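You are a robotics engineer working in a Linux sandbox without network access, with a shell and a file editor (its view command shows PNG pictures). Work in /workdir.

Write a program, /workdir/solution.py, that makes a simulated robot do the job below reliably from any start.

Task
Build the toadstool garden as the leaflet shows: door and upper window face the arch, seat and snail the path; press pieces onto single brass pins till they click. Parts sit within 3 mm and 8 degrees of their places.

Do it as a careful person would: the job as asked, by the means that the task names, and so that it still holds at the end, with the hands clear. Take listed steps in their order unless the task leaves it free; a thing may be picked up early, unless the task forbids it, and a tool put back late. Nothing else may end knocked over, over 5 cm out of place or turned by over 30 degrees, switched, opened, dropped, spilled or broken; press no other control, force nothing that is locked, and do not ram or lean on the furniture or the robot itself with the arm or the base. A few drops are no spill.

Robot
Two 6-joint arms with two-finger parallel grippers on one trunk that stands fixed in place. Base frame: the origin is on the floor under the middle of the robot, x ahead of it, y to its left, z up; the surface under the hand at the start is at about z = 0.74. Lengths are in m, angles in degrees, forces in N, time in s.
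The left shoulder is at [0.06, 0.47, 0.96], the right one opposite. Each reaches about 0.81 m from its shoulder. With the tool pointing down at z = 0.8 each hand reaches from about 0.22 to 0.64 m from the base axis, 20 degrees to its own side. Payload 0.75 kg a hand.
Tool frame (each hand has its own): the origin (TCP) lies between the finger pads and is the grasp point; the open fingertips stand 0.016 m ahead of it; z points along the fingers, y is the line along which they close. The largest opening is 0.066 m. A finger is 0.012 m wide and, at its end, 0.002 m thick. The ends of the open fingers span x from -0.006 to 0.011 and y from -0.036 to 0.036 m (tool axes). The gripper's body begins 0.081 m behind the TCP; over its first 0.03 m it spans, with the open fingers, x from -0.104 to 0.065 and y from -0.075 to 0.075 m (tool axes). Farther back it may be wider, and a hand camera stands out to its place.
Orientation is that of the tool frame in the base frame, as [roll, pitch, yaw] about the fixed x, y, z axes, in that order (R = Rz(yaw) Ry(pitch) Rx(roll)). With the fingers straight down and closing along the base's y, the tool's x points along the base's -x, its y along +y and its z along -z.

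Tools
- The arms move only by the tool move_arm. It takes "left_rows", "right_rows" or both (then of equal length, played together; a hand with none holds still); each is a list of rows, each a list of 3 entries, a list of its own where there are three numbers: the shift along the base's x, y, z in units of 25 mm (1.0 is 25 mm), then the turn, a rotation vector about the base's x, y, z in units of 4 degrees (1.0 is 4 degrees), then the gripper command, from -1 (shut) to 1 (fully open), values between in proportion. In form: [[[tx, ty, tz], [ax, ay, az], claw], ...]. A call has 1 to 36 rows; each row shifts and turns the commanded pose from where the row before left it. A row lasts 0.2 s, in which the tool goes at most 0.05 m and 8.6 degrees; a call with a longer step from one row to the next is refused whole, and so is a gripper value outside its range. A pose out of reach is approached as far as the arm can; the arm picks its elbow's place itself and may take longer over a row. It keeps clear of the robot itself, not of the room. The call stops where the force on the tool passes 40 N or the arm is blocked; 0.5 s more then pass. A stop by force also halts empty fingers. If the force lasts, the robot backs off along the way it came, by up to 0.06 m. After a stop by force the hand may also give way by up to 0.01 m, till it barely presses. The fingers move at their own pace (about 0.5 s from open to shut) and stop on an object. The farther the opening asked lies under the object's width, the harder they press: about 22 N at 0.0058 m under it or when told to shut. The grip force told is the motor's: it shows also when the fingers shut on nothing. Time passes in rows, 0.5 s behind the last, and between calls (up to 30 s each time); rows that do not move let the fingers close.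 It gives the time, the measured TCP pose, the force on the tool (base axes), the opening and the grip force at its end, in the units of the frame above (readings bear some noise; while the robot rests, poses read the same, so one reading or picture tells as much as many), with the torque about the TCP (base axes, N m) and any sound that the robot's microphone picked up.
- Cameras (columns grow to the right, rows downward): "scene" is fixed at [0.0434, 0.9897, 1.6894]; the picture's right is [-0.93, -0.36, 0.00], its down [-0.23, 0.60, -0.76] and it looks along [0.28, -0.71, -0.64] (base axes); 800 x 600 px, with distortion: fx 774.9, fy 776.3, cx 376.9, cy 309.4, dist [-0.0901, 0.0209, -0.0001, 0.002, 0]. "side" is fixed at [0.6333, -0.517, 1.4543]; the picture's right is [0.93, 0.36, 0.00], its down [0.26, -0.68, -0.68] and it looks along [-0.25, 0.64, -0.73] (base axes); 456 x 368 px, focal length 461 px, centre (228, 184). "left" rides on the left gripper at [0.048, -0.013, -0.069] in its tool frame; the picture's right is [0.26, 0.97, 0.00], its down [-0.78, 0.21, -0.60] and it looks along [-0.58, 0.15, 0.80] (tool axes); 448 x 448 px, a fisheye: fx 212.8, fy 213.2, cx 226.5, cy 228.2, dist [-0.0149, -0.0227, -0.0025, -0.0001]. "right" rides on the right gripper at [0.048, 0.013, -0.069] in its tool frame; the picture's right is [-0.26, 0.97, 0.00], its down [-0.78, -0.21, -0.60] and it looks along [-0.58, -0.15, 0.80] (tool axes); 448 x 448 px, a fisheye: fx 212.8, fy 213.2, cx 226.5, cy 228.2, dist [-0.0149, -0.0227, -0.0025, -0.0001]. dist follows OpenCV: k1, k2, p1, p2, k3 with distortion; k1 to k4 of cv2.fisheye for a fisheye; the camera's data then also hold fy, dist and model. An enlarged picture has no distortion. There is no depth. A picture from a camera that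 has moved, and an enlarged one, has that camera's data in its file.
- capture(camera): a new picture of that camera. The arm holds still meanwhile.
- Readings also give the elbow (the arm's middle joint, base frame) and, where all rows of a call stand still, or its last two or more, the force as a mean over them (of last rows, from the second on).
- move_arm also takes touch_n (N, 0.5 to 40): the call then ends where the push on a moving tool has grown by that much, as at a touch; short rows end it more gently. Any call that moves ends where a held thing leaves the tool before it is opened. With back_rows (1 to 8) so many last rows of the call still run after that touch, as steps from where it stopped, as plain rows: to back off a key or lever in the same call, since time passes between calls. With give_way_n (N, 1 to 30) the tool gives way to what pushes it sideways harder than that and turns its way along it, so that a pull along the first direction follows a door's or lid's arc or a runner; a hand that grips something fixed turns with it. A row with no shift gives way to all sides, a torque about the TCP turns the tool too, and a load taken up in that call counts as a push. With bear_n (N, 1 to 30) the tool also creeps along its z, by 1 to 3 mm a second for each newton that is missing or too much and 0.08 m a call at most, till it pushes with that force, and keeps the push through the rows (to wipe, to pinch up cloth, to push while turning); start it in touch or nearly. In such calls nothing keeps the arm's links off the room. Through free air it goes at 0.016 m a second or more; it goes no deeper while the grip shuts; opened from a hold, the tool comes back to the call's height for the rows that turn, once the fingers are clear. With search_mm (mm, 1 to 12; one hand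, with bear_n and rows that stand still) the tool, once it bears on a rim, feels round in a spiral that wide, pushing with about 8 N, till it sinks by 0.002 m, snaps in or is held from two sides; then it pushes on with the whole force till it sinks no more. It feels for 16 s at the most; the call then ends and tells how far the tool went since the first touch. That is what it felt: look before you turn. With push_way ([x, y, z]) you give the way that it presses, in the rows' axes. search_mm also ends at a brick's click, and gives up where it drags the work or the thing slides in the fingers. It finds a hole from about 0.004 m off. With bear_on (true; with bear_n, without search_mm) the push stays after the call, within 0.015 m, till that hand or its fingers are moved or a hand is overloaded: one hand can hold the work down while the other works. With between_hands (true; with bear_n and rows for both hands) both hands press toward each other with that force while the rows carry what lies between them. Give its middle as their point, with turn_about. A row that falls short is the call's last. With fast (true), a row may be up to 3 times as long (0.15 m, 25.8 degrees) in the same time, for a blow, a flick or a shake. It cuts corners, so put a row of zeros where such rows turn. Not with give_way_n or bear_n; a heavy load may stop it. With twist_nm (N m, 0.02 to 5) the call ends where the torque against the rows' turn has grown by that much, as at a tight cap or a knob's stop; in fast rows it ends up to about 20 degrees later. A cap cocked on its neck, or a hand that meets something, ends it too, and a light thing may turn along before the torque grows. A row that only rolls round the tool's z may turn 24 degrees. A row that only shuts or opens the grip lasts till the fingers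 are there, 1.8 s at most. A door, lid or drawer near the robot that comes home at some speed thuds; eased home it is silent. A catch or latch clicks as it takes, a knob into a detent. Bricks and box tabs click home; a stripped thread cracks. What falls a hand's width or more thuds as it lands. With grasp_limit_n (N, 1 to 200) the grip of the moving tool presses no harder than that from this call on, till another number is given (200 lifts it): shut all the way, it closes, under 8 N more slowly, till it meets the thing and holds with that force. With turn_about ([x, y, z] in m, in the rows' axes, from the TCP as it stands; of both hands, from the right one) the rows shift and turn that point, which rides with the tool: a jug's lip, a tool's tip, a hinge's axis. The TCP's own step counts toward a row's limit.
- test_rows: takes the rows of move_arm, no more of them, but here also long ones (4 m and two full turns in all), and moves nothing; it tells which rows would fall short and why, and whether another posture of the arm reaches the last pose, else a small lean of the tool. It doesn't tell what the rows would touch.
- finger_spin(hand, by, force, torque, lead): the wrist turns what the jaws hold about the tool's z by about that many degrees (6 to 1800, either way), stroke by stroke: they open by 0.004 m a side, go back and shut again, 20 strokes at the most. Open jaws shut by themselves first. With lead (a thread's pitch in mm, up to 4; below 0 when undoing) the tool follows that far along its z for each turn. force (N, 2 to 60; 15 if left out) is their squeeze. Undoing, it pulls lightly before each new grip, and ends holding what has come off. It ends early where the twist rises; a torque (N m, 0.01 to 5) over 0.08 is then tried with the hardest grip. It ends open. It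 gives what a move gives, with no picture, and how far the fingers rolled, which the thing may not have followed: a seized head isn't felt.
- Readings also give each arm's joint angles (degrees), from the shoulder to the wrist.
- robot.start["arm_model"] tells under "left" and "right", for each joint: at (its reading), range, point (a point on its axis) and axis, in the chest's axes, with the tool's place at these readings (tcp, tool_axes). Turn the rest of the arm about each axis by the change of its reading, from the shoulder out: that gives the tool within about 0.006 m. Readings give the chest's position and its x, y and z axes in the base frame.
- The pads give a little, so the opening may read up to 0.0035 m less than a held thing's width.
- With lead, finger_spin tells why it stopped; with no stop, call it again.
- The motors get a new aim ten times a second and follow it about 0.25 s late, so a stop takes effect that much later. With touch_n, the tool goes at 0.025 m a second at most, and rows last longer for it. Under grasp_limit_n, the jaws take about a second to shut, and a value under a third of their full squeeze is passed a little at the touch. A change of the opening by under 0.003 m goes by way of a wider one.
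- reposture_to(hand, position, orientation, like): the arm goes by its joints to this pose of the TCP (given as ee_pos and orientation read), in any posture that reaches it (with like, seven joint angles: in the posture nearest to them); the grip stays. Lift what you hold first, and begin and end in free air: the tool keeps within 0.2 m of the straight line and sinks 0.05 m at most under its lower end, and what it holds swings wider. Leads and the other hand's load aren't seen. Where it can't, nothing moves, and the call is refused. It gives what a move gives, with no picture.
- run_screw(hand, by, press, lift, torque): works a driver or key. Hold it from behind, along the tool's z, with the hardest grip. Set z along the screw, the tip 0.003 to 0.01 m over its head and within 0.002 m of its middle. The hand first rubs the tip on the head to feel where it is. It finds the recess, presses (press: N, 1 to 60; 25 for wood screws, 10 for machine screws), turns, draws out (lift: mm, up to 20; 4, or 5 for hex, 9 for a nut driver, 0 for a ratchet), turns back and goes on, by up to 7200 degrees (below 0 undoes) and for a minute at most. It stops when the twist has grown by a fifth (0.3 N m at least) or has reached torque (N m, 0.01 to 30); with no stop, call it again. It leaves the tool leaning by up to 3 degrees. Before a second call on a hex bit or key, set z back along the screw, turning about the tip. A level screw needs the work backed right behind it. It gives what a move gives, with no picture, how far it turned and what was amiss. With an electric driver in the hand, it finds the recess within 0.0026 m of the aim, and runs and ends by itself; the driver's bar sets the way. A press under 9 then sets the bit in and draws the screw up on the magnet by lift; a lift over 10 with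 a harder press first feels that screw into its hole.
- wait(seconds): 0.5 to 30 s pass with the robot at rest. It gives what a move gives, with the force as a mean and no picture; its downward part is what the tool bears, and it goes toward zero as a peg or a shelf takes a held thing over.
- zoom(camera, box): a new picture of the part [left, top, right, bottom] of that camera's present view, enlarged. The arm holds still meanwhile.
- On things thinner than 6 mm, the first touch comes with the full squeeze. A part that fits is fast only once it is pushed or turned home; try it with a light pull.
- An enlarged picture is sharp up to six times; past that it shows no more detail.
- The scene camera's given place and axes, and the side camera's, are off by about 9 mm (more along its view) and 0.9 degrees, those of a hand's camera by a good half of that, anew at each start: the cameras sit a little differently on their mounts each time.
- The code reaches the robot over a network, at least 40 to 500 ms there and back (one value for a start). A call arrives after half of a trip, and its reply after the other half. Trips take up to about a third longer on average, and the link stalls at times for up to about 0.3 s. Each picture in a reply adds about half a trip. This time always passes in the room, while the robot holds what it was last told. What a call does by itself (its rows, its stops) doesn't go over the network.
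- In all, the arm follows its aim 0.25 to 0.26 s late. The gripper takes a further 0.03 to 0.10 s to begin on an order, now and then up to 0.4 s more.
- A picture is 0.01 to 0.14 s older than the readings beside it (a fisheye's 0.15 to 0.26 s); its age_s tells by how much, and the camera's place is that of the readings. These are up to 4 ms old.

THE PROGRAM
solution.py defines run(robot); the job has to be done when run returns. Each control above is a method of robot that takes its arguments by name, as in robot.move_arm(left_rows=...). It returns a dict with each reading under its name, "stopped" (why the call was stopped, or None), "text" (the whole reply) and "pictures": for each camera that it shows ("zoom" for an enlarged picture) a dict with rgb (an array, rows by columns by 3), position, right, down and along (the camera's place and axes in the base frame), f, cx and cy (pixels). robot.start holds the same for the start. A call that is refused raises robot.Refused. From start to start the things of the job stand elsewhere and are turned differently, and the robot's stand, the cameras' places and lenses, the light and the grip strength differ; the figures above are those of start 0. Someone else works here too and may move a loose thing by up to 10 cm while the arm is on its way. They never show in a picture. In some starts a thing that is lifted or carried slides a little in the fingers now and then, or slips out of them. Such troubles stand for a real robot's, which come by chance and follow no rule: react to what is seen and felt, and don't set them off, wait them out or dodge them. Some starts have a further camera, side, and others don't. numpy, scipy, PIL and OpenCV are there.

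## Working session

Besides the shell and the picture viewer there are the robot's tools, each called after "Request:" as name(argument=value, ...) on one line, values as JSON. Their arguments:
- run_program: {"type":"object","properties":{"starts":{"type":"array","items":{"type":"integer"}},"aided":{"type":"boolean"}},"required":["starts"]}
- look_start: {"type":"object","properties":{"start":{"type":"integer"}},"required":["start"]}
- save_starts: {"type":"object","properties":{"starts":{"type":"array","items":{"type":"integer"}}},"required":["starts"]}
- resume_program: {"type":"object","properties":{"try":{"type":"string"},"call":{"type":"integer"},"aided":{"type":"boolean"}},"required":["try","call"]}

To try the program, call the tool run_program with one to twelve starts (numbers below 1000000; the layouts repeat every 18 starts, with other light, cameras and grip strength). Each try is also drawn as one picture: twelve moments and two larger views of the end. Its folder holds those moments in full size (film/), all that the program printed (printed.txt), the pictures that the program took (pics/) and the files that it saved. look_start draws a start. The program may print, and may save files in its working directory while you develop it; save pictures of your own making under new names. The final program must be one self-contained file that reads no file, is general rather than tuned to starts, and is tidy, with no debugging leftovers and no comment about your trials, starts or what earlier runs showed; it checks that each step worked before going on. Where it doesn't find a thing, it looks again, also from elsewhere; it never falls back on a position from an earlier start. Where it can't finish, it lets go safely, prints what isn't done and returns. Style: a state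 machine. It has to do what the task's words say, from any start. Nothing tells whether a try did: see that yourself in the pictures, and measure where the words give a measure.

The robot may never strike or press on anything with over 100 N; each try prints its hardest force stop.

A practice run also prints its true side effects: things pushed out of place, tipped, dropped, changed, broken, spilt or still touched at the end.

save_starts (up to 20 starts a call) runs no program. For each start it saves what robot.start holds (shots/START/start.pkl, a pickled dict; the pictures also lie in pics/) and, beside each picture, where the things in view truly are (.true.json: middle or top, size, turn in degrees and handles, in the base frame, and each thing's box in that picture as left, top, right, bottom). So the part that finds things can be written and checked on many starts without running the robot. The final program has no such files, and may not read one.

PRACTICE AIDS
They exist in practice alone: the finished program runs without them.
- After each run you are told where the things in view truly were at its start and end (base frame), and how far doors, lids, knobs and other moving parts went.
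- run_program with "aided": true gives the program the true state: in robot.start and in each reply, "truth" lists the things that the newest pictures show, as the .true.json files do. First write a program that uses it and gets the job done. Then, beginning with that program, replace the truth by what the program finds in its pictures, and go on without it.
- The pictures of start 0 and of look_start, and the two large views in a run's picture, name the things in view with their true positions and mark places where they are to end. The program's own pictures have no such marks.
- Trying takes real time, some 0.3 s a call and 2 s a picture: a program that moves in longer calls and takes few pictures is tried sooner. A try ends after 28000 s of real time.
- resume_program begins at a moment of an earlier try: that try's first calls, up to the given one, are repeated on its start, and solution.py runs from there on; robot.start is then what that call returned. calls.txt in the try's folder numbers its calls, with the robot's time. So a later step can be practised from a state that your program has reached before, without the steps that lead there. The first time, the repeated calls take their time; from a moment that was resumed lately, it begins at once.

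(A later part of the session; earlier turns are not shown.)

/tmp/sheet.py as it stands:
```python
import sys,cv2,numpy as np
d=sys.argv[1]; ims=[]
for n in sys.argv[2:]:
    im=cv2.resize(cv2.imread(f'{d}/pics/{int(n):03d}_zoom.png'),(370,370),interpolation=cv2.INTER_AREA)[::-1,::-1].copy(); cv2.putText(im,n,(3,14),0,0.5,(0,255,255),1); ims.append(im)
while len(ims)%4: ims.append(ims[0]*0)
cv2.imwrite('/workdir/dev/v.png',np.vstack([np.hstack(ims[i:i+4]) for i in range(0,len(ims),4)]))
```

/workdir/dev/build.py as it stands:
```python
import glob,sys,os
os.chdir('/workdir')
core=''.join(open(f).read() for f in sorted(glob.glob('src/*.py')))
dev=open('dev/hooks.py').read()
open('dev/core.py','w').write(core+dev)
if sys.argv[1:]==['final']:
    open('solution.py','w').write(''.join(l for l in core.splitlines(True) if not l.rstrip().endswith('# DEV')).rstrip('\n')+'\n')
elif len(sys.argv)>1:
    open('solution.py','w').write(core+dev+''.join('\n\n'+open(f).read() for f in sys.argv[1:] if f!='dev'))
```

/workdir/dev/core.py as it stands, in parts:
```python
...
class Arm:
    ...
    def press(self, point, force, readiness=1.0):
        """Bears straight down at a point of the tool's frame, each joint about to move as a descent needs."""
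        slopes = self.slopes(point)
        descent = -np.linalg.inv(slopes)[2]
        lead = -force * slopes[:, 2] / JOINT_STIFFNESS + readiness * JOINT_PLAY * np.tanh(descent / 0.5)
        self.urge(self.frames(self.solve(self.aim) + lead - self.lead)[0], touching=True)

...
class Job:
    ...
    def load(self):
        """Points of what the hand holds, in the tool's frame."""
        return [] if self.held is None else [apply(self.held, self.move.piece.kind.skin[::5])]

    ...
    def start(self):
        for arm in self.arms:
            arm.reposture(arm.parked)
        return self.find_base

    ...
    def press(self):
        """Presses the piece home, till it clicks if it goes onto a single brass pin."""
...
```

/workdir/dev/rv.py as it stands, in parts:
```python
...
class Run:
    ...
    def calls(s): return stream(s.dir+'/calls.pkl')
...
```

```bash
cd /workdir && python dev/build.py final && md5sum solution.py; grep -n "ITEM\|REPLAN\|RETRY\|TROUBLE" runs/029_start111/log.txt | cut -c1-170; grep -n -A48 "ITEM yellow" runs/029_start111/log.txt | cut -c1-170
```

```text
a29c3f9d5e999bf09603d013253493f7  solution.py
48:192/89 ITEM fence (55, -71, 0, 0) from [320.  -85.4] right [18.  0. 17.] tilt 10.0 cost 1.31
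87:228/121 ITEM fence (106, -36, 0, 90) from [ 591.2 -264.7] right [-18.   0.  17.] tilt 10.0 cost 1.89
127:271/155 ITEM fence (-55, -71, 0, 0) from [602.1 125.9] left [-18.   0.  17.] tilt 20.0 cost 2.81
167:310/191   RETRY
200:343/220 ITEM fence aside [325. -40.] from [ 316.9 -246. ] right [-18.   0.  17.] tilt 0.0 cost 2.03
217:374/241 ITEM fence (-106, -36, 0, 90) from [326.1 -40.4] left [-18.   0.  17.] tilt 10.0 cost 1.59
254:416/272 ITEM arch (0, -71, 0, 0) from [603.  -36.6] right [ 0.  0. 28.] tilt 40.0 cost 9.84
289:448/300 ITEM snail (100, 17, 0, 0) from [ 633.2 -125.8] right [-4.  0. 22.] tilt 30.0 cost 9.53
332:490/336 ITEM seat (33, -33, 0, -90) from [ 334.1 -142.6] right [ 0.   0.  15.5] tilt 0.0 cost 3.44
380:538/377 ITEM lamp (-28, -35, 0, 0) from [ 377.3 -260.1] right [ 0.   0.  14.5] tilt 30.0 cost 6.52
420:582/411 ITEM well (73, -34, 0, 0) from [ 627.6 -183.1] right [ 0.  0. 14.] tilt 30.0 cost 7.18
459:622/444 ITEM orange toadstool (55, 8, 0, 0) from [ 461.2 -194.8] right [ 0.  0. 24.] tilt 30.0 cost 2.19
494:654/473 ITEM purple toadstool (-70, -36, 0, 0) from [ 317.6 -197. ] right [ 0.  0. 24.] tilt 30.0 cost 5.13
535:696/508 ITEM yellow toadstool aside [325. -40.] from [ 391.5 -201.4] right [ 0.  0. 24.] tilt 10.0 cost 0.15
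551:728/528 ITEM yellow toadstool (-72, 10, 0, 0) from [326.6 -38. ] left [ 0.  0. 24.] tilt 10.0 cost 0.03
586:762/557 ITEM tea light (0, 32, 0, 0) from [326.1 192. ] left [ 0.  0. 16.] tilt 20.0 cost 3.48
627:805/591 ITEM tree (-88, 58, 0, 0) from [313.9 106.4] left [ 0.  0. 17.] tilt 10.0 cost 0.18
664:848/623 ITEM tree (85, 60, 0, 0) from [328.8  43.6] right [ 0.  0. 17.] tilt 20.0 cost 0.52
703:892/657 ITEM lower storey (0, 32, 0, 0) from [401.2 212.5] left [ 0.  0. 39.] tilt 20.0 cost 0.97
750:935/694 ITEM upper storey (0, 32, 40, 0) from [485.9 231.7] left [ 0.  0. 37.] tilt 20.0 cost 0.93
805:982/735 ITEM roof (0, 32, 84, 0) from [592.  252.7] left [ 0.  0. 45.] tilt 30.0 cost 0.76
853:1019/769 ITEM small cap (0, 32, 137, 0) from [319.4 267.9] left [0.  0.  8.5] tilt 30.0 cost 1.9
535:696/508 ITEM yellow toadstool aside [325. -40.] from [ 391.5 -201.4] right [ 0.  0. 24.] tilt 10.0 cost 0.15
536-704/511    shot 96
537-704/511   look 0.9 [-0.2  0.1 -0.9  0.  -0.  -0. ]
538-705/512     steer [  0.1   3.7 -10. ] [ 2.6 10.7 -5.9] -> [ 0.2 -1.6 -0.2] [ 0.5 -0.9  0.5]
539-706/513     steer [  0.2  -1.6 -10. ] [ -2.2  -8.3 -13.9] -> [-0.2 -1.4 -0. ] [-0.1 -0.2  0.6]
540-706/514     steer [-0.2 -1.4 -9.9] [ -0.3  -1.5 -10.2] -> [0.  1.8 0.5] [-0.  -0.2  0.6]
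541-708/515     steer [ 0.   1.8 -4.7] [ 2.1  8.  -1.3] -> [1.  0.5 1.7] [ 0.5 -0.8  0.6]
542-708/515   down [-0.8 -0.5  0.9 -0.5  0.8 -0.6]
543-709/516   shut 25.9 27.0 [-0.8  0.2  0.9 -0.8  0.7 -0.7]
544-713/519    shot 97
545-713/519   held 0.83 133 [ 0.1  0.1 -0.8  0.2  0.3  0.2] 25.9
546-716/521     steer [ 1.6 -0.6 -6.5] [ 5.3 -2.8 -6.5] -> [-0.1 -0.2 -0.8] [ 0.1 -0.  -0. ]
547-717/522     steer [-0.1 -0.2 -3.6] [ 0.2  0.3 -3.2] -> [0.6 1.8 2.3] [ 0.5 -0.3  0. ]
548-718/523     steer [0.6 1.8 0.6] [-0.5  7.6  3.7] -> [-1.  -0.6 -0.9] [ 0.9 -0.4  0. ]
549-718/524     steer [-1.2 -1.  -3.6] [-3.1 -4.5 -5.3] -> [-1.6 -1.8 -1.7] [ 0.2 -0.2  0. ]
550-723/527   left [-0.1 -1.6 -2.4 -0.1 -0.1 -0.1]
551:728/528 ITEM yellow toadstool (-72, 10, 0, 0) from [326.6 -38. ] left [ 0.  0. 24.] tilt 10.0 cost 0.03
552-733/531    shot 98
553-733/531   look 0.87 [-0.1 -0.3 -0.5  0.   0.   0. ]
554-735/532     steer [  0.9   2.3 -10. ] [  5.1   4.5 -10. ] -> [-0.7  1.5 -1.5] [0.2 0.3 0.2]
555-736/533     steer [ -0.7   1.5 -10. ] [ -2.    0.8 -10.2] -> [-0.2 -1.  -0.9] [0.1 0.2 0.1]
556-736/534     steer [-0.2 -1.  -9.3] [-1.  -6.1 -4.7] -> [ 0.5 -1.9  0.9] [-0.6 -0.2  0. ]
557-737/535     steer [ 0.5 -1.9 -4.2] [ 0.6 -2.  -4.2] -> [-1.   0.6 -0.4] [-0.6 -0.2 -0.1]
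558-738/536     steer [-1.   0.6 -2.3] [-1.9  2.4  0.8] -> [-0.  -0.8  0.4] [-0.7 -0.2 -0.2]
559-738/536   down [ 0.1  0.7 -0.1  0.7  0.2  0.2]
560-739/537   shut 25.9 27.0 [-0.   0.7 -0.3  0.7  0.2  0.2]
561-744/540    shot 99
562-744/540   held 0.68 138 [-0.3  0.1 -0.9 -0.   0.4 -0.5] 25.9
563-744/540   lawn [ 0.2 -0.2 -0.2  0.   0.1 -0. ]
564-747/542    shot 100
565-747/542   held 0.65 138 [ 0.   0.  -0.1  0.  -0.1  0. ] 25.9
566-747/542   lawn [0.1 0.  0.1 0.  0.  0. ]
567-749/543     steer [ 1.9  0.4 -5.8] [ 8.3  0.4 -1.1] -> [2.  1.3 0. ] [-0.4 -0.6  0.5]
568-750/544     steer [ 2.   1.3 -2. ] [ 1.1  1.9 -3.6] -> [ 0.   0.2 -0.2] [-0.3 -0.6  0.6]
569-750/545     steer [ 0.   0.2 -2. ] [-1.3  1.7 -2.2] -> [-0.8  0.8 -0.7] [-0.1 -0.4  0.6]
570-751/546     steer [-0.8  0.8 -0.7] [-0.5  0.3  1.2] -> [-1.1  1.1 -0.5] [-0.  -0.3  0.6]
571-752/547     steer [-1.1  1.1 -0.5] [-0.6  0.1  3.8] -> [-0.5  0.3 -0.6] [-0.2 -0.5  0.5]
572-753/548     steer [-0.5  0.3 -0.6] [-3.4 -3.1 -0.1] -> [-0.4  0.1 -0.6] [-0.2 -0.5  0.4]
573-753/548   over [ 0.4 -0.1 10.1  0.2  0.5 -0.4]
574-754/549     steer [-0.4  0.1 -2.1] [ 0.9  1.9 -5.8] -> [-1.1  0.7 -0.6] [-0.  -0.2  0.4]
575-755/550     steer [-1.1  0.7 -2.1] [-0.1  0.6 -3.2] -> [-1.5  0.8 -1.7] [-0.  -0.1  0.5]
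576-756/551     steer [-1.5  0.8 -3.7] [-2.5 -1.6 -3.9] -> [-1.4  0.8 -2.9] [ 0.1 -0.   0.3]
577-756/551   in [ 1.4 -0.8  7.4 -0.1  0.  -0.3] False
578-757/552   feel 2 [-0.1  0.1  2.2  0.2  0.3 -0.2] False
579-758/553    ! None ['heard: snap']
580-758/553   press 4 [ 0.1 -0.1  0.1  0.4  0.4 -0.3] True
581-759/554  SEATED yellow toadstool 0 [-0.3  0.2 -0.3  0.4  0.6 -0.2] True
582-762/556   left [ 0.6  1.6 -7.1  1.   0.3  0.3]
583-762/557    shot 101
584-762/557   lawn [-0.1  0.  -0.  -0.  -0.  -0.1]
585-762/557  CHECK yellow toadstool 0.94 [-0.1 -0.   0.4  0.   0.1  0. ]
586-762/557 ITEM tea light (0, 32, 0, 0) from [326.1 192. ] left [ 0.  0. 16.] tilt 20.0 cost 3.48
587-770/560    shot 102
588-770/560   look 0.97 [-0.6 -0.8 -0.1  0.   0.  -0. ]
589-771/561     steer [ -2.8   0.8 -10. ] [ -5.3  -1.6 -10. ] -> [-0.5 -0.8 -0.1] [-0.   0.1 -0.5]
590-772/562     steer [ -0.5  -0.8 -10. ] [ -0.5  -0.8 -10. ] -> [-0.6 -0.1  1. ] [-0.   0.2 -0.6]
591-773/563     steer [ -0.6  -0.1 -10. ] [ -0.6  -0.  -10.4] -> [0.3 0.5 0.5] [ 0.   0.1 -0.7]
592-774/564     steer [ 0.3  0.5 -6.4] [ 1.2  1.4 -6.5] -> [ 0.9 -0.1 -0.7] [-0.   0.2 -0.6]
593-775/565     steer [ 0.9 -0.1 -3.5] [ 0.5  1.9 -4.2] -> [ 1.7 -0.7  2. ] [-0.   0.2 -0.3]
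594-776/566     steer [ 1.7 -0.7  0.4] [ 6.2 -3.6  2.6] -> [1.2 0.  1.8] [-0.2 -0.3 -0. ]
595-777/567     steer [1.2 0.  1.8] [ 1.9 -0.5  3.2] -> [ 0.3  0.6 -0.1] [-0.4 -0.5  0.1]
596-777/567   down [-0.2 -0.7  0.1  0.4  0.5 -0.1]
597-778/568   shut 35.0 36.8 [ 0.8 -1.2  0.9  0.5  0.5  0. ]
598-785/571    shot 103
599-785/571   held 0.91 176 [ 0.3  0.1 -1.3  0.3  0.8  0.4] 35.0
```

```bash
cd /workdir && cat dev/hooks.py; cat dev/rv.py; cat dev/plan2.py; ls dev
```

```text
# ---------------------------------------------------------------- development hooks
import pickle, time, traceback, resource
np.set_printoptions(precision=1, suppress=True, linewidth=200)
DEVS = dict(robot=None, shots=0, job=None)
def log(*a):
    if DEVS['robot'] is not None:
        with open('log.txt', 'a') as f: print(f"{DEVS['robot'].clock:.0f}/{DEVS['robot'].calls}", *[round(float(x), 2) if isinstance(x, (float, np.floating)) else x for x in a], file=f)
def keep_shot(arm, reply):
    if DEVS['robot'] is None: return
    d = dict(reply['pictures']['zoom']); d['rgb'] = cv2.imencode('.jpg', d['rgb'], [1, 97, cv2.IMWRITE_JPEG_SAMPLING_FACTOR, cv2.IMWRITE_JPEG_SAMPLING_FACTOR_444])[1]
    DEVS['shots'] += 1; log('   shot', DEVS['shots'] - 1)
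    with open('shots.pkl', 'ab') as f: pickle.dump(dict(side=arm.side, data=d, q=arm.read_joints, opening=arm.opening, tool=arm.tool, mount=arm.mount, gain=arm.gain), f)
def keep(tag, *a):
    if DEVS['robot'] is None: return
    with open('keep.pkl', 'ab') as f: pickle.dump((tag, DEVS['shots'] - 1, a), f)
def heard(reply):
    lines = [l for l in reply['text'].split('\n') if l and not l.startswith(('left_', 'right_', 'clock', 'chest', 'left joints', 'right joints', 'stops so far'))]
    if lines or reply['stopped']: log('   !', reply['stopped'], lines)
class Rec:
    def __init__(s, robot): s._r = robot; s.start = robot.start; s.Refused = robot.Refused; s.clock = 0; s.calls = 0
    def __getattr__(s, name):
        def call(**kw):
            r = getattr(s._r, name)(**kw); s.clock = r.get('clock', s.clock); s.calls += 1
            with open('calls.pkl', 'ab') as f: pickle.dump((name, kw, {k: v for k, v in r.items() if k != 'pictures'}), f)
            return r
        return call
def six(step): return np.asarray(step) / ([MM] * 3 + [DEG] * 3)
plain_run = globals().get('run')
def run(robot):
    DEVS['robot'] = robot = Rec(robot); pickle.dump({k: v for k, v in robot.start.items() if k != 'pictures'} | {'pictures': {k: {a: b for a, b in v.items() if a != 'rgb'} for k, v in robot.start['pictures'].items()}}, open('start.pkl', 'wb'))
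    try: plain_run(robot)
    except Exception: log(traceback.format_exc()); print(traceback.format_exc()[-400:])
    print('cpu', round(time.process_time()), 'shots', DEVS['shots'], 'MB', resource.getrusage(0).ru_maxrss // 1000)

def topple_pieces(plan):
    """fault injection: drops the first piece of each listed kind, leaning, just after it was lifted"""
    import os
    start = int(os.getcwd().split('_start')[1]); todo = list(plan.get(start, ())); carry = Job.carry; rng = np.random.default_rng(start)
    globals()['MOST_TROUBLES'] = 20
    def dropping(self):
        name, arm = self.move.piece.kind.name, self.arm
        if name in todo and not self.replans:
            place = arm.tool @ self.held
            for _ in range(60):
                axis = place[:3, 0] * rng.choice((-1, 1)) if self.move.piece.kind.period in (math.pi, 2 * math.pi) and self.move.piece.kind not in STOREYS else rot((0, 0, rng.uniform(0, 7)))[0]
                angle = (42 if self.move.piece.kind.radius < 25 * MM and self.move.piece.kind not in (WELL, TEA_LIGHT, UPPER) else 72) * DEG
                pad = pose(apply(arm.tool, PAD)); tool = raised(pad @ pose(turn=rot(axis * angle)) @ inv(pad) @ arm.tool, 0.01)
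                for lift in (0, .01, .02, .03):
                    t = raised(tool, lift)
                    if arm.reaches(t) and self.room().crowding(apply(t, hand_points(arm.opening + 0.02))) < 8:
                        todo.remove(name); log('INJECT drop', name, lift); self.go(t)
                        arm.set_fingers(min(arm.opening + 0.02, FULL_OPENING)); arm.slide(arm.within_reach(raised(arm.tool, 0.05))); arm.set_fingers(0)
                        return carry(self)
        return carry(self)
    Job.carry = dropping

def misturn(plan):
    """fault injection: the survey gives a storey a wrong turn, once"""
    import os
    start = int(os.getcwd().split('_start')[1]); todo = dict(plan.get(start, {})); begin = Job.choose
    def choose(self):
        for piece in self.loose:
            if piece.kind.name in todo and len(self.built) >= 15 and piece.turn_seen:
                log('INJECT turn', piece.kind.name); piece.place = piece.place @ upright(0, 0, 0, todo.pop(piece.kind.name) * DEG)
        return begin(self)
    Job.choose = choose
"""run viewer: Run(n,start).pic(i), .sheet([...])"""
from t1 import *
import glob,os
def stream(p):
    out=[]
    if not os.path.exists(p): return out
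    with open(p,'rb') as f:
        while True:
            try: out.append(pickle.load(f))
            except EOFError: return out
K={k.name:k for k in KINDS}
class Run:
    def __init__(s,n,start=None):
        s.dir=glob.glob(f'/workdir/runs/{n:03d}_start{"*" if start is None else start}')[0]; s.shots=stream(s.dir+'/shots.pkl'); s.keep=stream(s.dir+'/keep.pkl'); s.start=pickle.load(open(s.dir+'/start.pkl','rb'))
        s.A={k:Arm(types.SimpleNamespace(start=s.start),k) for k in('left','right')}
        for t,i,a in s.keep:
            if t=='cal':
                s.base=a[0]
                for k,v in a[1].items(): s.A[k].offsets,s.A[k].mount,s.A[k].gain,s.A[k].root=v
    def pic(s,i):
        x=s.shots[i]; d=dict(x['data']); d['rgb']=cv2.imdecode(d['rgb'],1)
        return Picture(d,x['tool']@x['mount'],x['gain'],[Solid('black',apply(inv(x['mount']),p*MM)/MM) for p in finger_points(x['opening'])])
    def image(s,i,size=300,crop=1.0):
        p=s.pic(i); sc=2; im=cv2.resize((255*np.clip(p.rgb/240,0,1)**0.8).astype(np.uint8),None,fx=sc,fy=sc,interpolation=cv2.INTER_CUBIC); c=np.array([448,448])
        for t,j,a in s.keep:
            if j==i and len(a)==2 and isinstance(a[0],str):
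                for q in ((trace(p,K[a[0]].shape,a[1],spacing=4).pixels+.5)*sc).astype(int): cv2.circle(im,tuple(q.tolist()),1 if crop<.7 else 2,(0,255,255),-1)
                c=(p.project(apply(a[1],(0,0,K[a[0]].height/2)))*sc).astype(int)
        h=int(448*crop); c=np.clip(c,h,896-h); im=cv2.resize(im[c[1]-h:c[1]+h,c[0]-h:c[0]+h],(size,size),interpolation=cv2.INTER_AREA)[::-1,::-1].copy()
        cv2.putText(im,str(i),(3,14),0,0.5,(255,255,0),1); return im
    def calls(s): return stream(s.dir+'/calls.pkl')
def sheet(n,start,idx,cols=5,size=300,crop=1.0):
    r=Run(n,start); show([r.image(i,size,crop) for i in idx],cols)
def job_at(r,k=0):
    """Job rebuilt as it was after its k-th survey"""
    t,i,a=[x for x in r.keep if x[0]=='survey'][k]
    j=Job.__new__(Job); j.__dict__.update(Job(types.SimpleNamespace(start=r.start)).__dict__); j.arms=tuple(r.A.values()); j.base=a[1]; j.table=a[1][2,3]-LAWN_HEIGHT
    j.loose=[Piece(K[n],p) for n,p in a[0]]; j.built={LEAFLET[n]:p for n,p in a[2].items()}; j.pics=[r.pic(n) for n in range(i-(19 if int(r.dir.split('/')[-1][:3])>19 else 17),i+1)]
    j.mat=find_mat(j.pics,j.table); j.clutter=carve_clutter(j.pics,j.table,j.mat,[(p.kind.shape,p.place) for p in j.pieces()]+[(PLINTH,j.base)]); return j
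def topview(j,clutter=True):
    W=[on_level(p,p.open_view.astype(np.float32),j.table) for p in j.pics]; im=sum(on_level(p,p.rgb,j.table)*w[...,None] for p,w in zip(j.pics,W))/(sum(W)[...,None]+1e-3)
    im=np.clip(im,0,255).astype(np.uint8); H=j.clutter; c=cv2.applyColorMap(np.clip((H-j.table)/0.2*255,0,255).astype(np.uint8),cv2.COLORMAP_JET)[...,::-1]; m=(H>j.table)&clutter
    im[m]=im[m]*0.55+c[m]*0.45; return im.transpose(1,0,2)[::-1,::-1].copy()
if __name__=='__main__':
    a=sys.argv; sheet(int(a[1]),int(a[2]),eval(a[3]),*[eval(x) for x in a[4:]])
"""dry run of choose() on the first survey of real runs"""
from rv import *
from tr import truths,NAMES
def dry(j):
    j.use=lambda arm:None; out=[]; j.fruitless=0
    for n in range(45):
        try: st=j.choose()
        except Trouble as t:
            out.append('!'+str(t)[-14:]); j.fruitless+=1; continue
        if st!=j.approach: break
        m=j.move; j.fruitless=0; g=m.grasp; odd=g.spot[2]/MM!=m.piece.kind.grips[0].spot[2] and m.piece.kind in(TREE,UPPER,LAMP)
        if not m.slot or m.cost>9 or odd: out.append(f"{m.piece.kind.name[:3]}{'' if m.slot else '>'}{'^' if odd else ''}{m.cost:.0f}@{len(j.built)}")
        if m.slot: j.loose.remove(m.piece); j.built[m.slot]=m.slot.place
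        else: m.piece.place=m.place; m.piece.detours+=1; m.piece.turn_seen=True
    return len(j.built),' '.join(out)
if __name__=='__main__':
  for n,s in eval(sys.argv[1]):
    r=Run(n,s); j=job_at(r,0); T=[x for t in truths(r)[20:38] if t for x in t]; e=[]
    for p in j.loose:
        if p.kind in STOREYS:
            pl,seen=turn_by_marks(j.pics,p.kind,p.place); x=[x for x in T if NAMES.get(x['name']) is p.kind][-1]; e.append((round((yaw_of(pl)/DEG-x['yaw']+180)%360-180,1),seen))
    t=time.time(); print(s,e,len(j.loose),*dry(j),f'{time.time()-t:.0f}s',flush=True)
G_storeys.pkl
arm1.pkl
arm1.py
arm2.py
base0.py
base1.py
base2.py
base3.py
build.py
c2.py
cal2.pkl
cal2.py
cal3.py
carve.py
chk.py
col.pkl
col.py
col2.py
conv.py
core.py
cover.py
det.pkl
det.py
det2.py
det3.py
e_kin.py
ed.py
efit.py
ends.py
fric.py
fric2.py
fric3.py
fric4.py
fric5.py
gauge.pkl
head.py
hooks.py
house.py
k2.py
kin.py
known.py
leaf_full.png
m2.py
m3.py
m4.py
marks.py
mfit.pkl
mfit.py
moved.py
o1.txt
o2.txt
pics1.pkl
pics2.pkl
plan.py
plan2.py
play.py
r1.out
r1.py
r2.out
r2.py
r3.py
rect.py
refit.py
rel.py
rv.py
skew.py
sm.py
stiff.py
sv.py
sv2.py
t1.py
t2.py
tr.py
v.png
x1.py
x2.py
x3.py
x_close.py
x_drop.py
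x_jit.py
x_reach.py
x_survey.py
x_try.py
```

```bash
cd /workdir && cat > solution.py <<'E'
def run(robot):
    print("\n".join(l for l in robot.start["text"].split("\n") if l.startswith(("right", "clock", "stopped", "heard"))))
E
```

```text
(no output)
```

Request:
resume_program(try="028_start111", call=573)

```text
start 111: the program ran to its end; ended at 784 s after 0 calls; force stops 0; side effects: garden toadstool is still touched; picture: runs/030_start111/film.png
truly, at the start (base frame, m): garden base middle [0.458, 0.012, 0.753], turned -86.0 degrees; picket fence middle [0.587, -0.269, 0.755], turned 100.0 degrees; picket fence middle [0.602, 0.121, 0.755], turned 141.0 degrees; picket fence middle [0.313, -0.248, 0.755], turned -156.0 degrees; picket fence middle [0.318, -0.087, 0.755], turned -3.0 degrees; rose arch middle [0.601, -0.041, 0.768], turned -72.0 degrees; blue garden seat middle [0.331, -0.145, 0.755], turned 89.0 degrees; orange snail middle [0.629, -0.127, 0.756], turned -64.0 degrees; battery tea light middle [0.326, 0.19, 0.757], turned -97.0 degrees; lower cottage storey middle [0.402, 0.21, 0.763], turned -63.0 degrees; upper cottage storey middle [0.487, 0.228, 0.767], turned -114.0 degrees; red cottage roof middle [0.593, 0.248, 0.771], turned -87.0 degrees; stone well middle [0.624, -0.188, 0.75], turned -104.0 degrees; tiny yellow toadstool middle [0.388, -0.204, 0.758], turned 133.0 degrees; tiny purple toadstool middle [0.315, -0.199, 0.758], turned 122.0 degrees; tiny orange toadstool middle [0.458, -0.198, 0.758], turned -121.0 degrees
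truly, at the end (base frame, m): garden base middle [0.458, 0.012, 0.753], turned -86.0 degrees; picket fence middle [0.415, 0.115, 0.773], turned -176.0 degrees; picket fence middle [0.384, 0.062, 0.773], turned 94.0 degrees; picket fence middle [0.429, -0.096, 0.773], turned -176.0 degrees; picket fence middle [0.39, -0.048, 0.773], turned 94.0 degrees; rose arch middle [0.387, 0.007, 0.786], turned -87.0 degrees; blue garden seat middle [0.427, -0.023, 0.773], turned -176.0 degrees; orange snail middle [0.481, -0.083, 0.774], turned -87.0 degrees; battery tea light middle [0.326, 0.19, 0.757], turned -97.0 degrees; lower cottage storey middle [0.402, 0.21, 0.763], turned -63.0 degrees; upper cottage storey middle [0.487, 0.228, 0.767], turned -114.0 degrees; red cottage roof middle [0.593, 0.248, 0.771], turned -87.0 degrees; stone well middle [0.429, -0.063, 0.768], turned -32.0 degrees; tiny yellow toadstool middle [0.456, 0.072, 0.807], turned -167.0 degrees; tiny purple toadstool middle [0.418, 0.079, 0.776], turned 108.0 degrees; tiny orange toadstool middle [0.47, -0.043, 0.776], turned -47.0 degrees
clock: 784.4
right_ee_pos: [0.46, 0.0725, 0.819]
right_orientation: [-177.1, 20.9, -129.4]
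right_ft_force: [1.0, 3.1, -0.2]
right_ft_torque: [-0.13, -0.01, 0.0]
right_opening: 0.0259
right_grip_force: 24.4
right_joint angles: [54.9, 71.9, 0.0, 16.3, -4.7, 71.1, 5.5]
right_elbow: [0.235, -0.2219, 0.9959]
right hand out of reach, approached as far as the arm can: row 1 (row 1: joint 2 at its end (1 is at the shoulder); short by 0.023 m and 0.0 degrees)
right joints allow a turn about the tool's z of: [160.0, -180.0]
```

Request:
resume_program(try="028_start111", call=574)

```text
start 111: the program ran to its end; ended at 787 s after 0 calls; force stops 0; side effects: garden fir on the floor; garden toadstool is still touched; picture: runs/031_start111/film.png
truly, at the start (base frame, m): garden base middle [0.458, 0.012, 0.753], turned -86.0 degrees; picket fence middle [0.587, -0.269, 0.755], turned 100.0 degrees; picket fence middle [0.602, 0.121, 0.755], turned 141.0 degrees; picket fence middle [0.313, -0.248, 0.755], turned -156.0 degrees; picket fence middle [0.318, -0.087, 0.755], turned -3.0 degrees; rose arch middle [0.601, -0.041, 0.768], turned -72.0 degrees; blue garden seat middle [0.331, -0.145, 0.755], turned 89.0 degrees; orange snail middle [0.629, -0.127, 0.756], turned -64.0 degrees; battery tea light middle [0.326, 0.19, 0.757], turned -97.0 degrees; lower cottage storey middle [0.402, 0.21, 0.763], turned -63.0 degrees; upper cottage storey middle [0.487, 0.228, 0.767], turned -114.0 degrees; red cottage roof middle [0.593, 0.248, 0.771], turned -87.0 degrees; stone well middle [0.624, -0.188, 0.75], turned -104.0 degrees; tiny yellow toadstool middle [0.388, -0.204, 0.758], turned 133.0 degrees; tiny purple toadstool middle [0.315, -0.199, 0.758], turned 122.0 degrees; tiny orange toadstool middle [0.458, -0.198, 0.758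], turned -121.0 degrees
truly, at the end (base frame, m): garden base middle [0.378, -0.083, 0.753], turned -51.0 degrees; picket fence middle [0.282, -0.025, 0.773], turned -141.0 degrees; picket fence middle [0.288, -0.086, 0.773], turned 129.0 degrees; picket fence middle [0.417, -0.188, 0.773], turned -140.0 degrees; picket fence middle [0.358, -0.171, 0.773], turned 129.0 degrees; rose arch middle [0.296, -0.155, 0.753], turned -43.0 degrees; blue garden seat middle [0.373, -0.13, 0.773], turned -141.0 degrees; orange snail middle [0.452, -0.147, 0.774], turned -51.0 degrees; battery tea light middle [0.326, 0.19, 0.757], turned -97.0 degrees; lower cottage storey middle [0.402, 0.21, 0.763], turned -63.0 degrees; upper cottage storey middle [0.487, 0.228, 0.767], turned -114.0 degrees; red cottage roof middle [0.593, 0.248, 0.771], turned -87.0 degrees; stone well middle [0.398, -0.161, 0.768], turned 4.0 degrees; tiny yellow toadstool middle [0.237, -0.26, 0.833], turned -169.0 degrees; tiny purple toadstool middle [0.306, -0.052, 0.776], turned 144.0 degrees; tiny orange toadstool middle [0.419, -0.121, 0.776], turned -11.0 degrees
clock: 787.2
right_ee_pos: [0.2398, -0.2616, 0.8456]
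right_orientation: [-177.6, 23.1, -129.8]
right_ft_force: [1.0, 4.8, -2.0]
right_ft_torque: [-0.05, -0.02, -0.09]
right_opening: 0.0259
right_grip_force: 24.4
right_joint angles: [51.3, -8.9, 0.0, 150.9, -10.9, 15.3, 11.5]
right_elbow: [0.068, -0.4599, 1.2659]
right joints allow a turn about the tool's z of: [160.0, -180.0]
heard: pop, thud, thud, thud, thud
```

```bash
cd /workdir && cp backup/final_a.py solution.py; ls runs | tail -4
```

```text
029_start111
029_start96
030_start111
031_start111
```

```bash
cd /workdir
grep -c "out of reach" runs/0{18,19,20,21,22,23,24,25,26,29}_*/log.txt | grep -v ":0"; grep -h "out of reach" runs/0{18,19,20,21,22,23,24,25,26,29}_*/log.txt | cut -c1-260 | head -40
```

```text
(no output)
```

```bash
cd /workdir && grep -h "   ! " runs/0{22,23,24,25,26,29}_*/log.txt | sed 's/^[0-9/]* *//; s/[0-9.]\+/N/g' | cut -c1-220 | sort | uniq -c | sort -rn | head -30; grep -c RETRY runs/0{22,23,25,26,29}_*/log.txt | tr '\n' ' '
```

```text
    341 ! None ['heard: snap']
      4 ! stopped in row N (left hand): the held thing left the tool; the commanded pose is now the measured one ['stopped in row N (left hand): the held thing left the tool; the commanded pose is now the measured one']
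      3 ! stopped in row N (right hand): the held thing left the tool; the commanded pose is now the measured one ['stopped in row N (right hand): the held thing left the tool; the commanded pose is now the measured one']
      3 ! None ['heard: pop']
      1 ! None ['heard: thud, thud']
      1 ! None ['heard: thud']
runs/022_start53/log.txt:0 runs/022_start55/log.txt:1 runs/022_start57/log.txt:1 runs/022_start58/log.txt:0 runs/022_start59/log.txt:3 runs/022_start60/log.txt:2 runs/022_start61/log.txt:0 runs/022_start62/log.txt:0 runs/022_start63/log.txt:0 runs/023_start64/log.txt:0 runs/023_start65/log.txt:3 runs/023_start66/log.txt:1 runs/023_start67/log.txt:0 runs/023_start68/log.txt:1 runs/023_start69/log.txt:1 runs/023_start70/log.txt:0 runs/023_start72/log.txt:0 runs/023_start74/log.txt:1 runs/025_start75/log.txt:2 runs/025_start78/log.txt:0 runs/025_start79/log.txt:0 runs/025_start80/log.txt:3 runs/025_start81/log.txt:0 runs/025_start82/log.txt:0 runs/025_start83/log.txt:0 runs/025_start84/log.txt:1 runs/025_start85/log.txt:1 runs/026_start86/log.txt:0 runs/026_start87/log.txt:0 runs/026_start88/log.txt:2 runs/026_start89/log.txt:2 runs/026_start90/log.txt:0 runs/026_start91/log.txt:1 runs/026_start92/log.txt:2 runs/026_start94/log.txt:0 runs/026_start95/log.txt:0 runs/029_start108/log.txt:0 runs/029_start111/log.txt:1 runs/029_start96/log.txt:0 
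```

```bash
cd /workdir && cat > /tmp/find.py <<'E'
import sys,glob,json,numpy as np
d=sys.argv[1]
P=sorted(glob.glob(d+'/pics/*zoom.json'),key=lambda f:int(f.split('/')[-1].split('_')[0]))
T=[l.split()[1] for l in open(d+'/calls.txt') if 'zoom' in l]
print(' '.join(f"{f.split('/')[-1].split('_')[0]}@{float(t):.0f}:{json.load(open(f))['position'][0]:.2f},{json.load(open(f))['position'][1]:.2f}" for f,t in list(zip(P,T))[int(sys.argv[2]):int(sys.argv[3])]))
E
cat runs/027_start96/printed.txt; python /tmp/find.py runs/027_start96 72 125; cat runs/028_start108/printed.txt; python /tmp/find.py runs/028_start108 72 125
```

```text
trouble: the purple toadstool does not go into its place
the garden is built
333@452:0.49,-0.12 336@456:0.49,-0.12 339@462:0.43,-0.20 349@475:0.44,-0.04 351@478:0.44,-0.05 361@486:0.44,-0.05 364@490:0.44,-0.05 369@502:0.32,0.01 383@518:0.46,0.16 385@520:0.46,0.16 401@536:0.46,0.16 405@548:0.30,-0.11 417@562:0.44,-0.08 419@565:0.44,-0.08 433@579:0.44,-0.08 437@584:0.57,-0.10 448@597:0.46,-0.08 450@600:0.46,-0.08 463@613:0.46,-0.08 466@619:0.59,-0.23 475@631:0.26,-0.04 477@637:0.46,-0.20 479@640:0.47,-0.20 491@654:0.49,-0.23 500@666:0.41,0.05 502@669:0.42,0.05 523@689:0.42,0.05 548@714:0.41,0.05 569@734:0.41,0.05 582@748:0.41,0.05 602@772:0.43,-0.14 613@790:0.27,-0.44 615@793:0.34,-0.24 618@797:0.37,-0.06 620@800:0.52,-0.11 622@804:0.46,-0.28 624@808:0.62,-0.23 626@811:0.59,-0.32 628@814:0.61,-0.49 630@817:0.55,-0.41 632@820:0.41,-0.45 636@829:0.17,0.30 638@833:0.18,0.15 640@837:0.20,-0.01 643@840:0.25,-0.06 645@843:0.35,0.14 647@847:0.36,-0.04 649@850:0.45,0.08 651@853:0.55,0.22 653@856:0.48,0.24 655@860:0.34,0.28 659@872:0.44,-0.14 669@884:0.42,0.05
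trouble: the orange toadstool does not go into its place
trouble: the orange toadstool is not where it was
the garden is built
327@414:0.49,0.09 338@422:0.49,0.09 341@426:0.49,0.09 345@438:0.55,-0.13 358@451:0.31,0.08 370@472:0.35,0.20 381@485:0.41,0.07 383@487:0.41,0.07 395@496:0.41,0.07 399@499:0.41,0.07 402@504:0.52,0.06 415@520:0.46,0.22 417@522:0.46,0.22 434@537:0.46,0.22 438@548:0.57,-0.15 448@559:0.44,-0.04 450@561:0.44,-0.03 468@576:0.43,-0.03 473@587:0.29,0.10 484@599:0.43,0.08 486@601:0.43,0.08 500@613:0.42,0.08 503@623:0.49,0.07 505@625:0.49,0.07 525@642:0.48,0.07 530@649:0.49,0.06 548@664:0.49,0.07 552@673:0.48,0.07 568@685:0.48,0.08 572@694:0.48,0.06 586@705:0.48,0.08 592@723:0.35,0.14 604@738:0.17,0.28 606@741:0.18,0.14 608@745:0.20,-0.02 610@748:0.25,-0.08 612@751:0.35,0.13 614@755:0.37,-0.06 616@757:0.44,0.07 619@760:0.55,0.21 621@763:0.49,0.23 623@766:0.35,0.28 627@775:0.28,-0.45 629@778:0.34,-0.25 631@782:0.37,-0.07 633@785:0.52,-0.12 635@788:0.47,-0.29 637@792:0.61,-0.23 639@794:0.59,-0.33 641@797:0.61,-0.49 643@799:0.55,-0.42 646@803:0.41,-0.46 650@819:0.28,-0.02
```

```bash
cd /workdir && python /tmp/sheet.py runs/027_start96 466 477 491 500 502 523 548 569 582 602 669 659 && cp dev/v.png dev/v1.png && python /tmp/sheet.py runs/028_start108 503 505 525 530 548 552 568 572 586 592 650 614
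```

```text
(no output)
```

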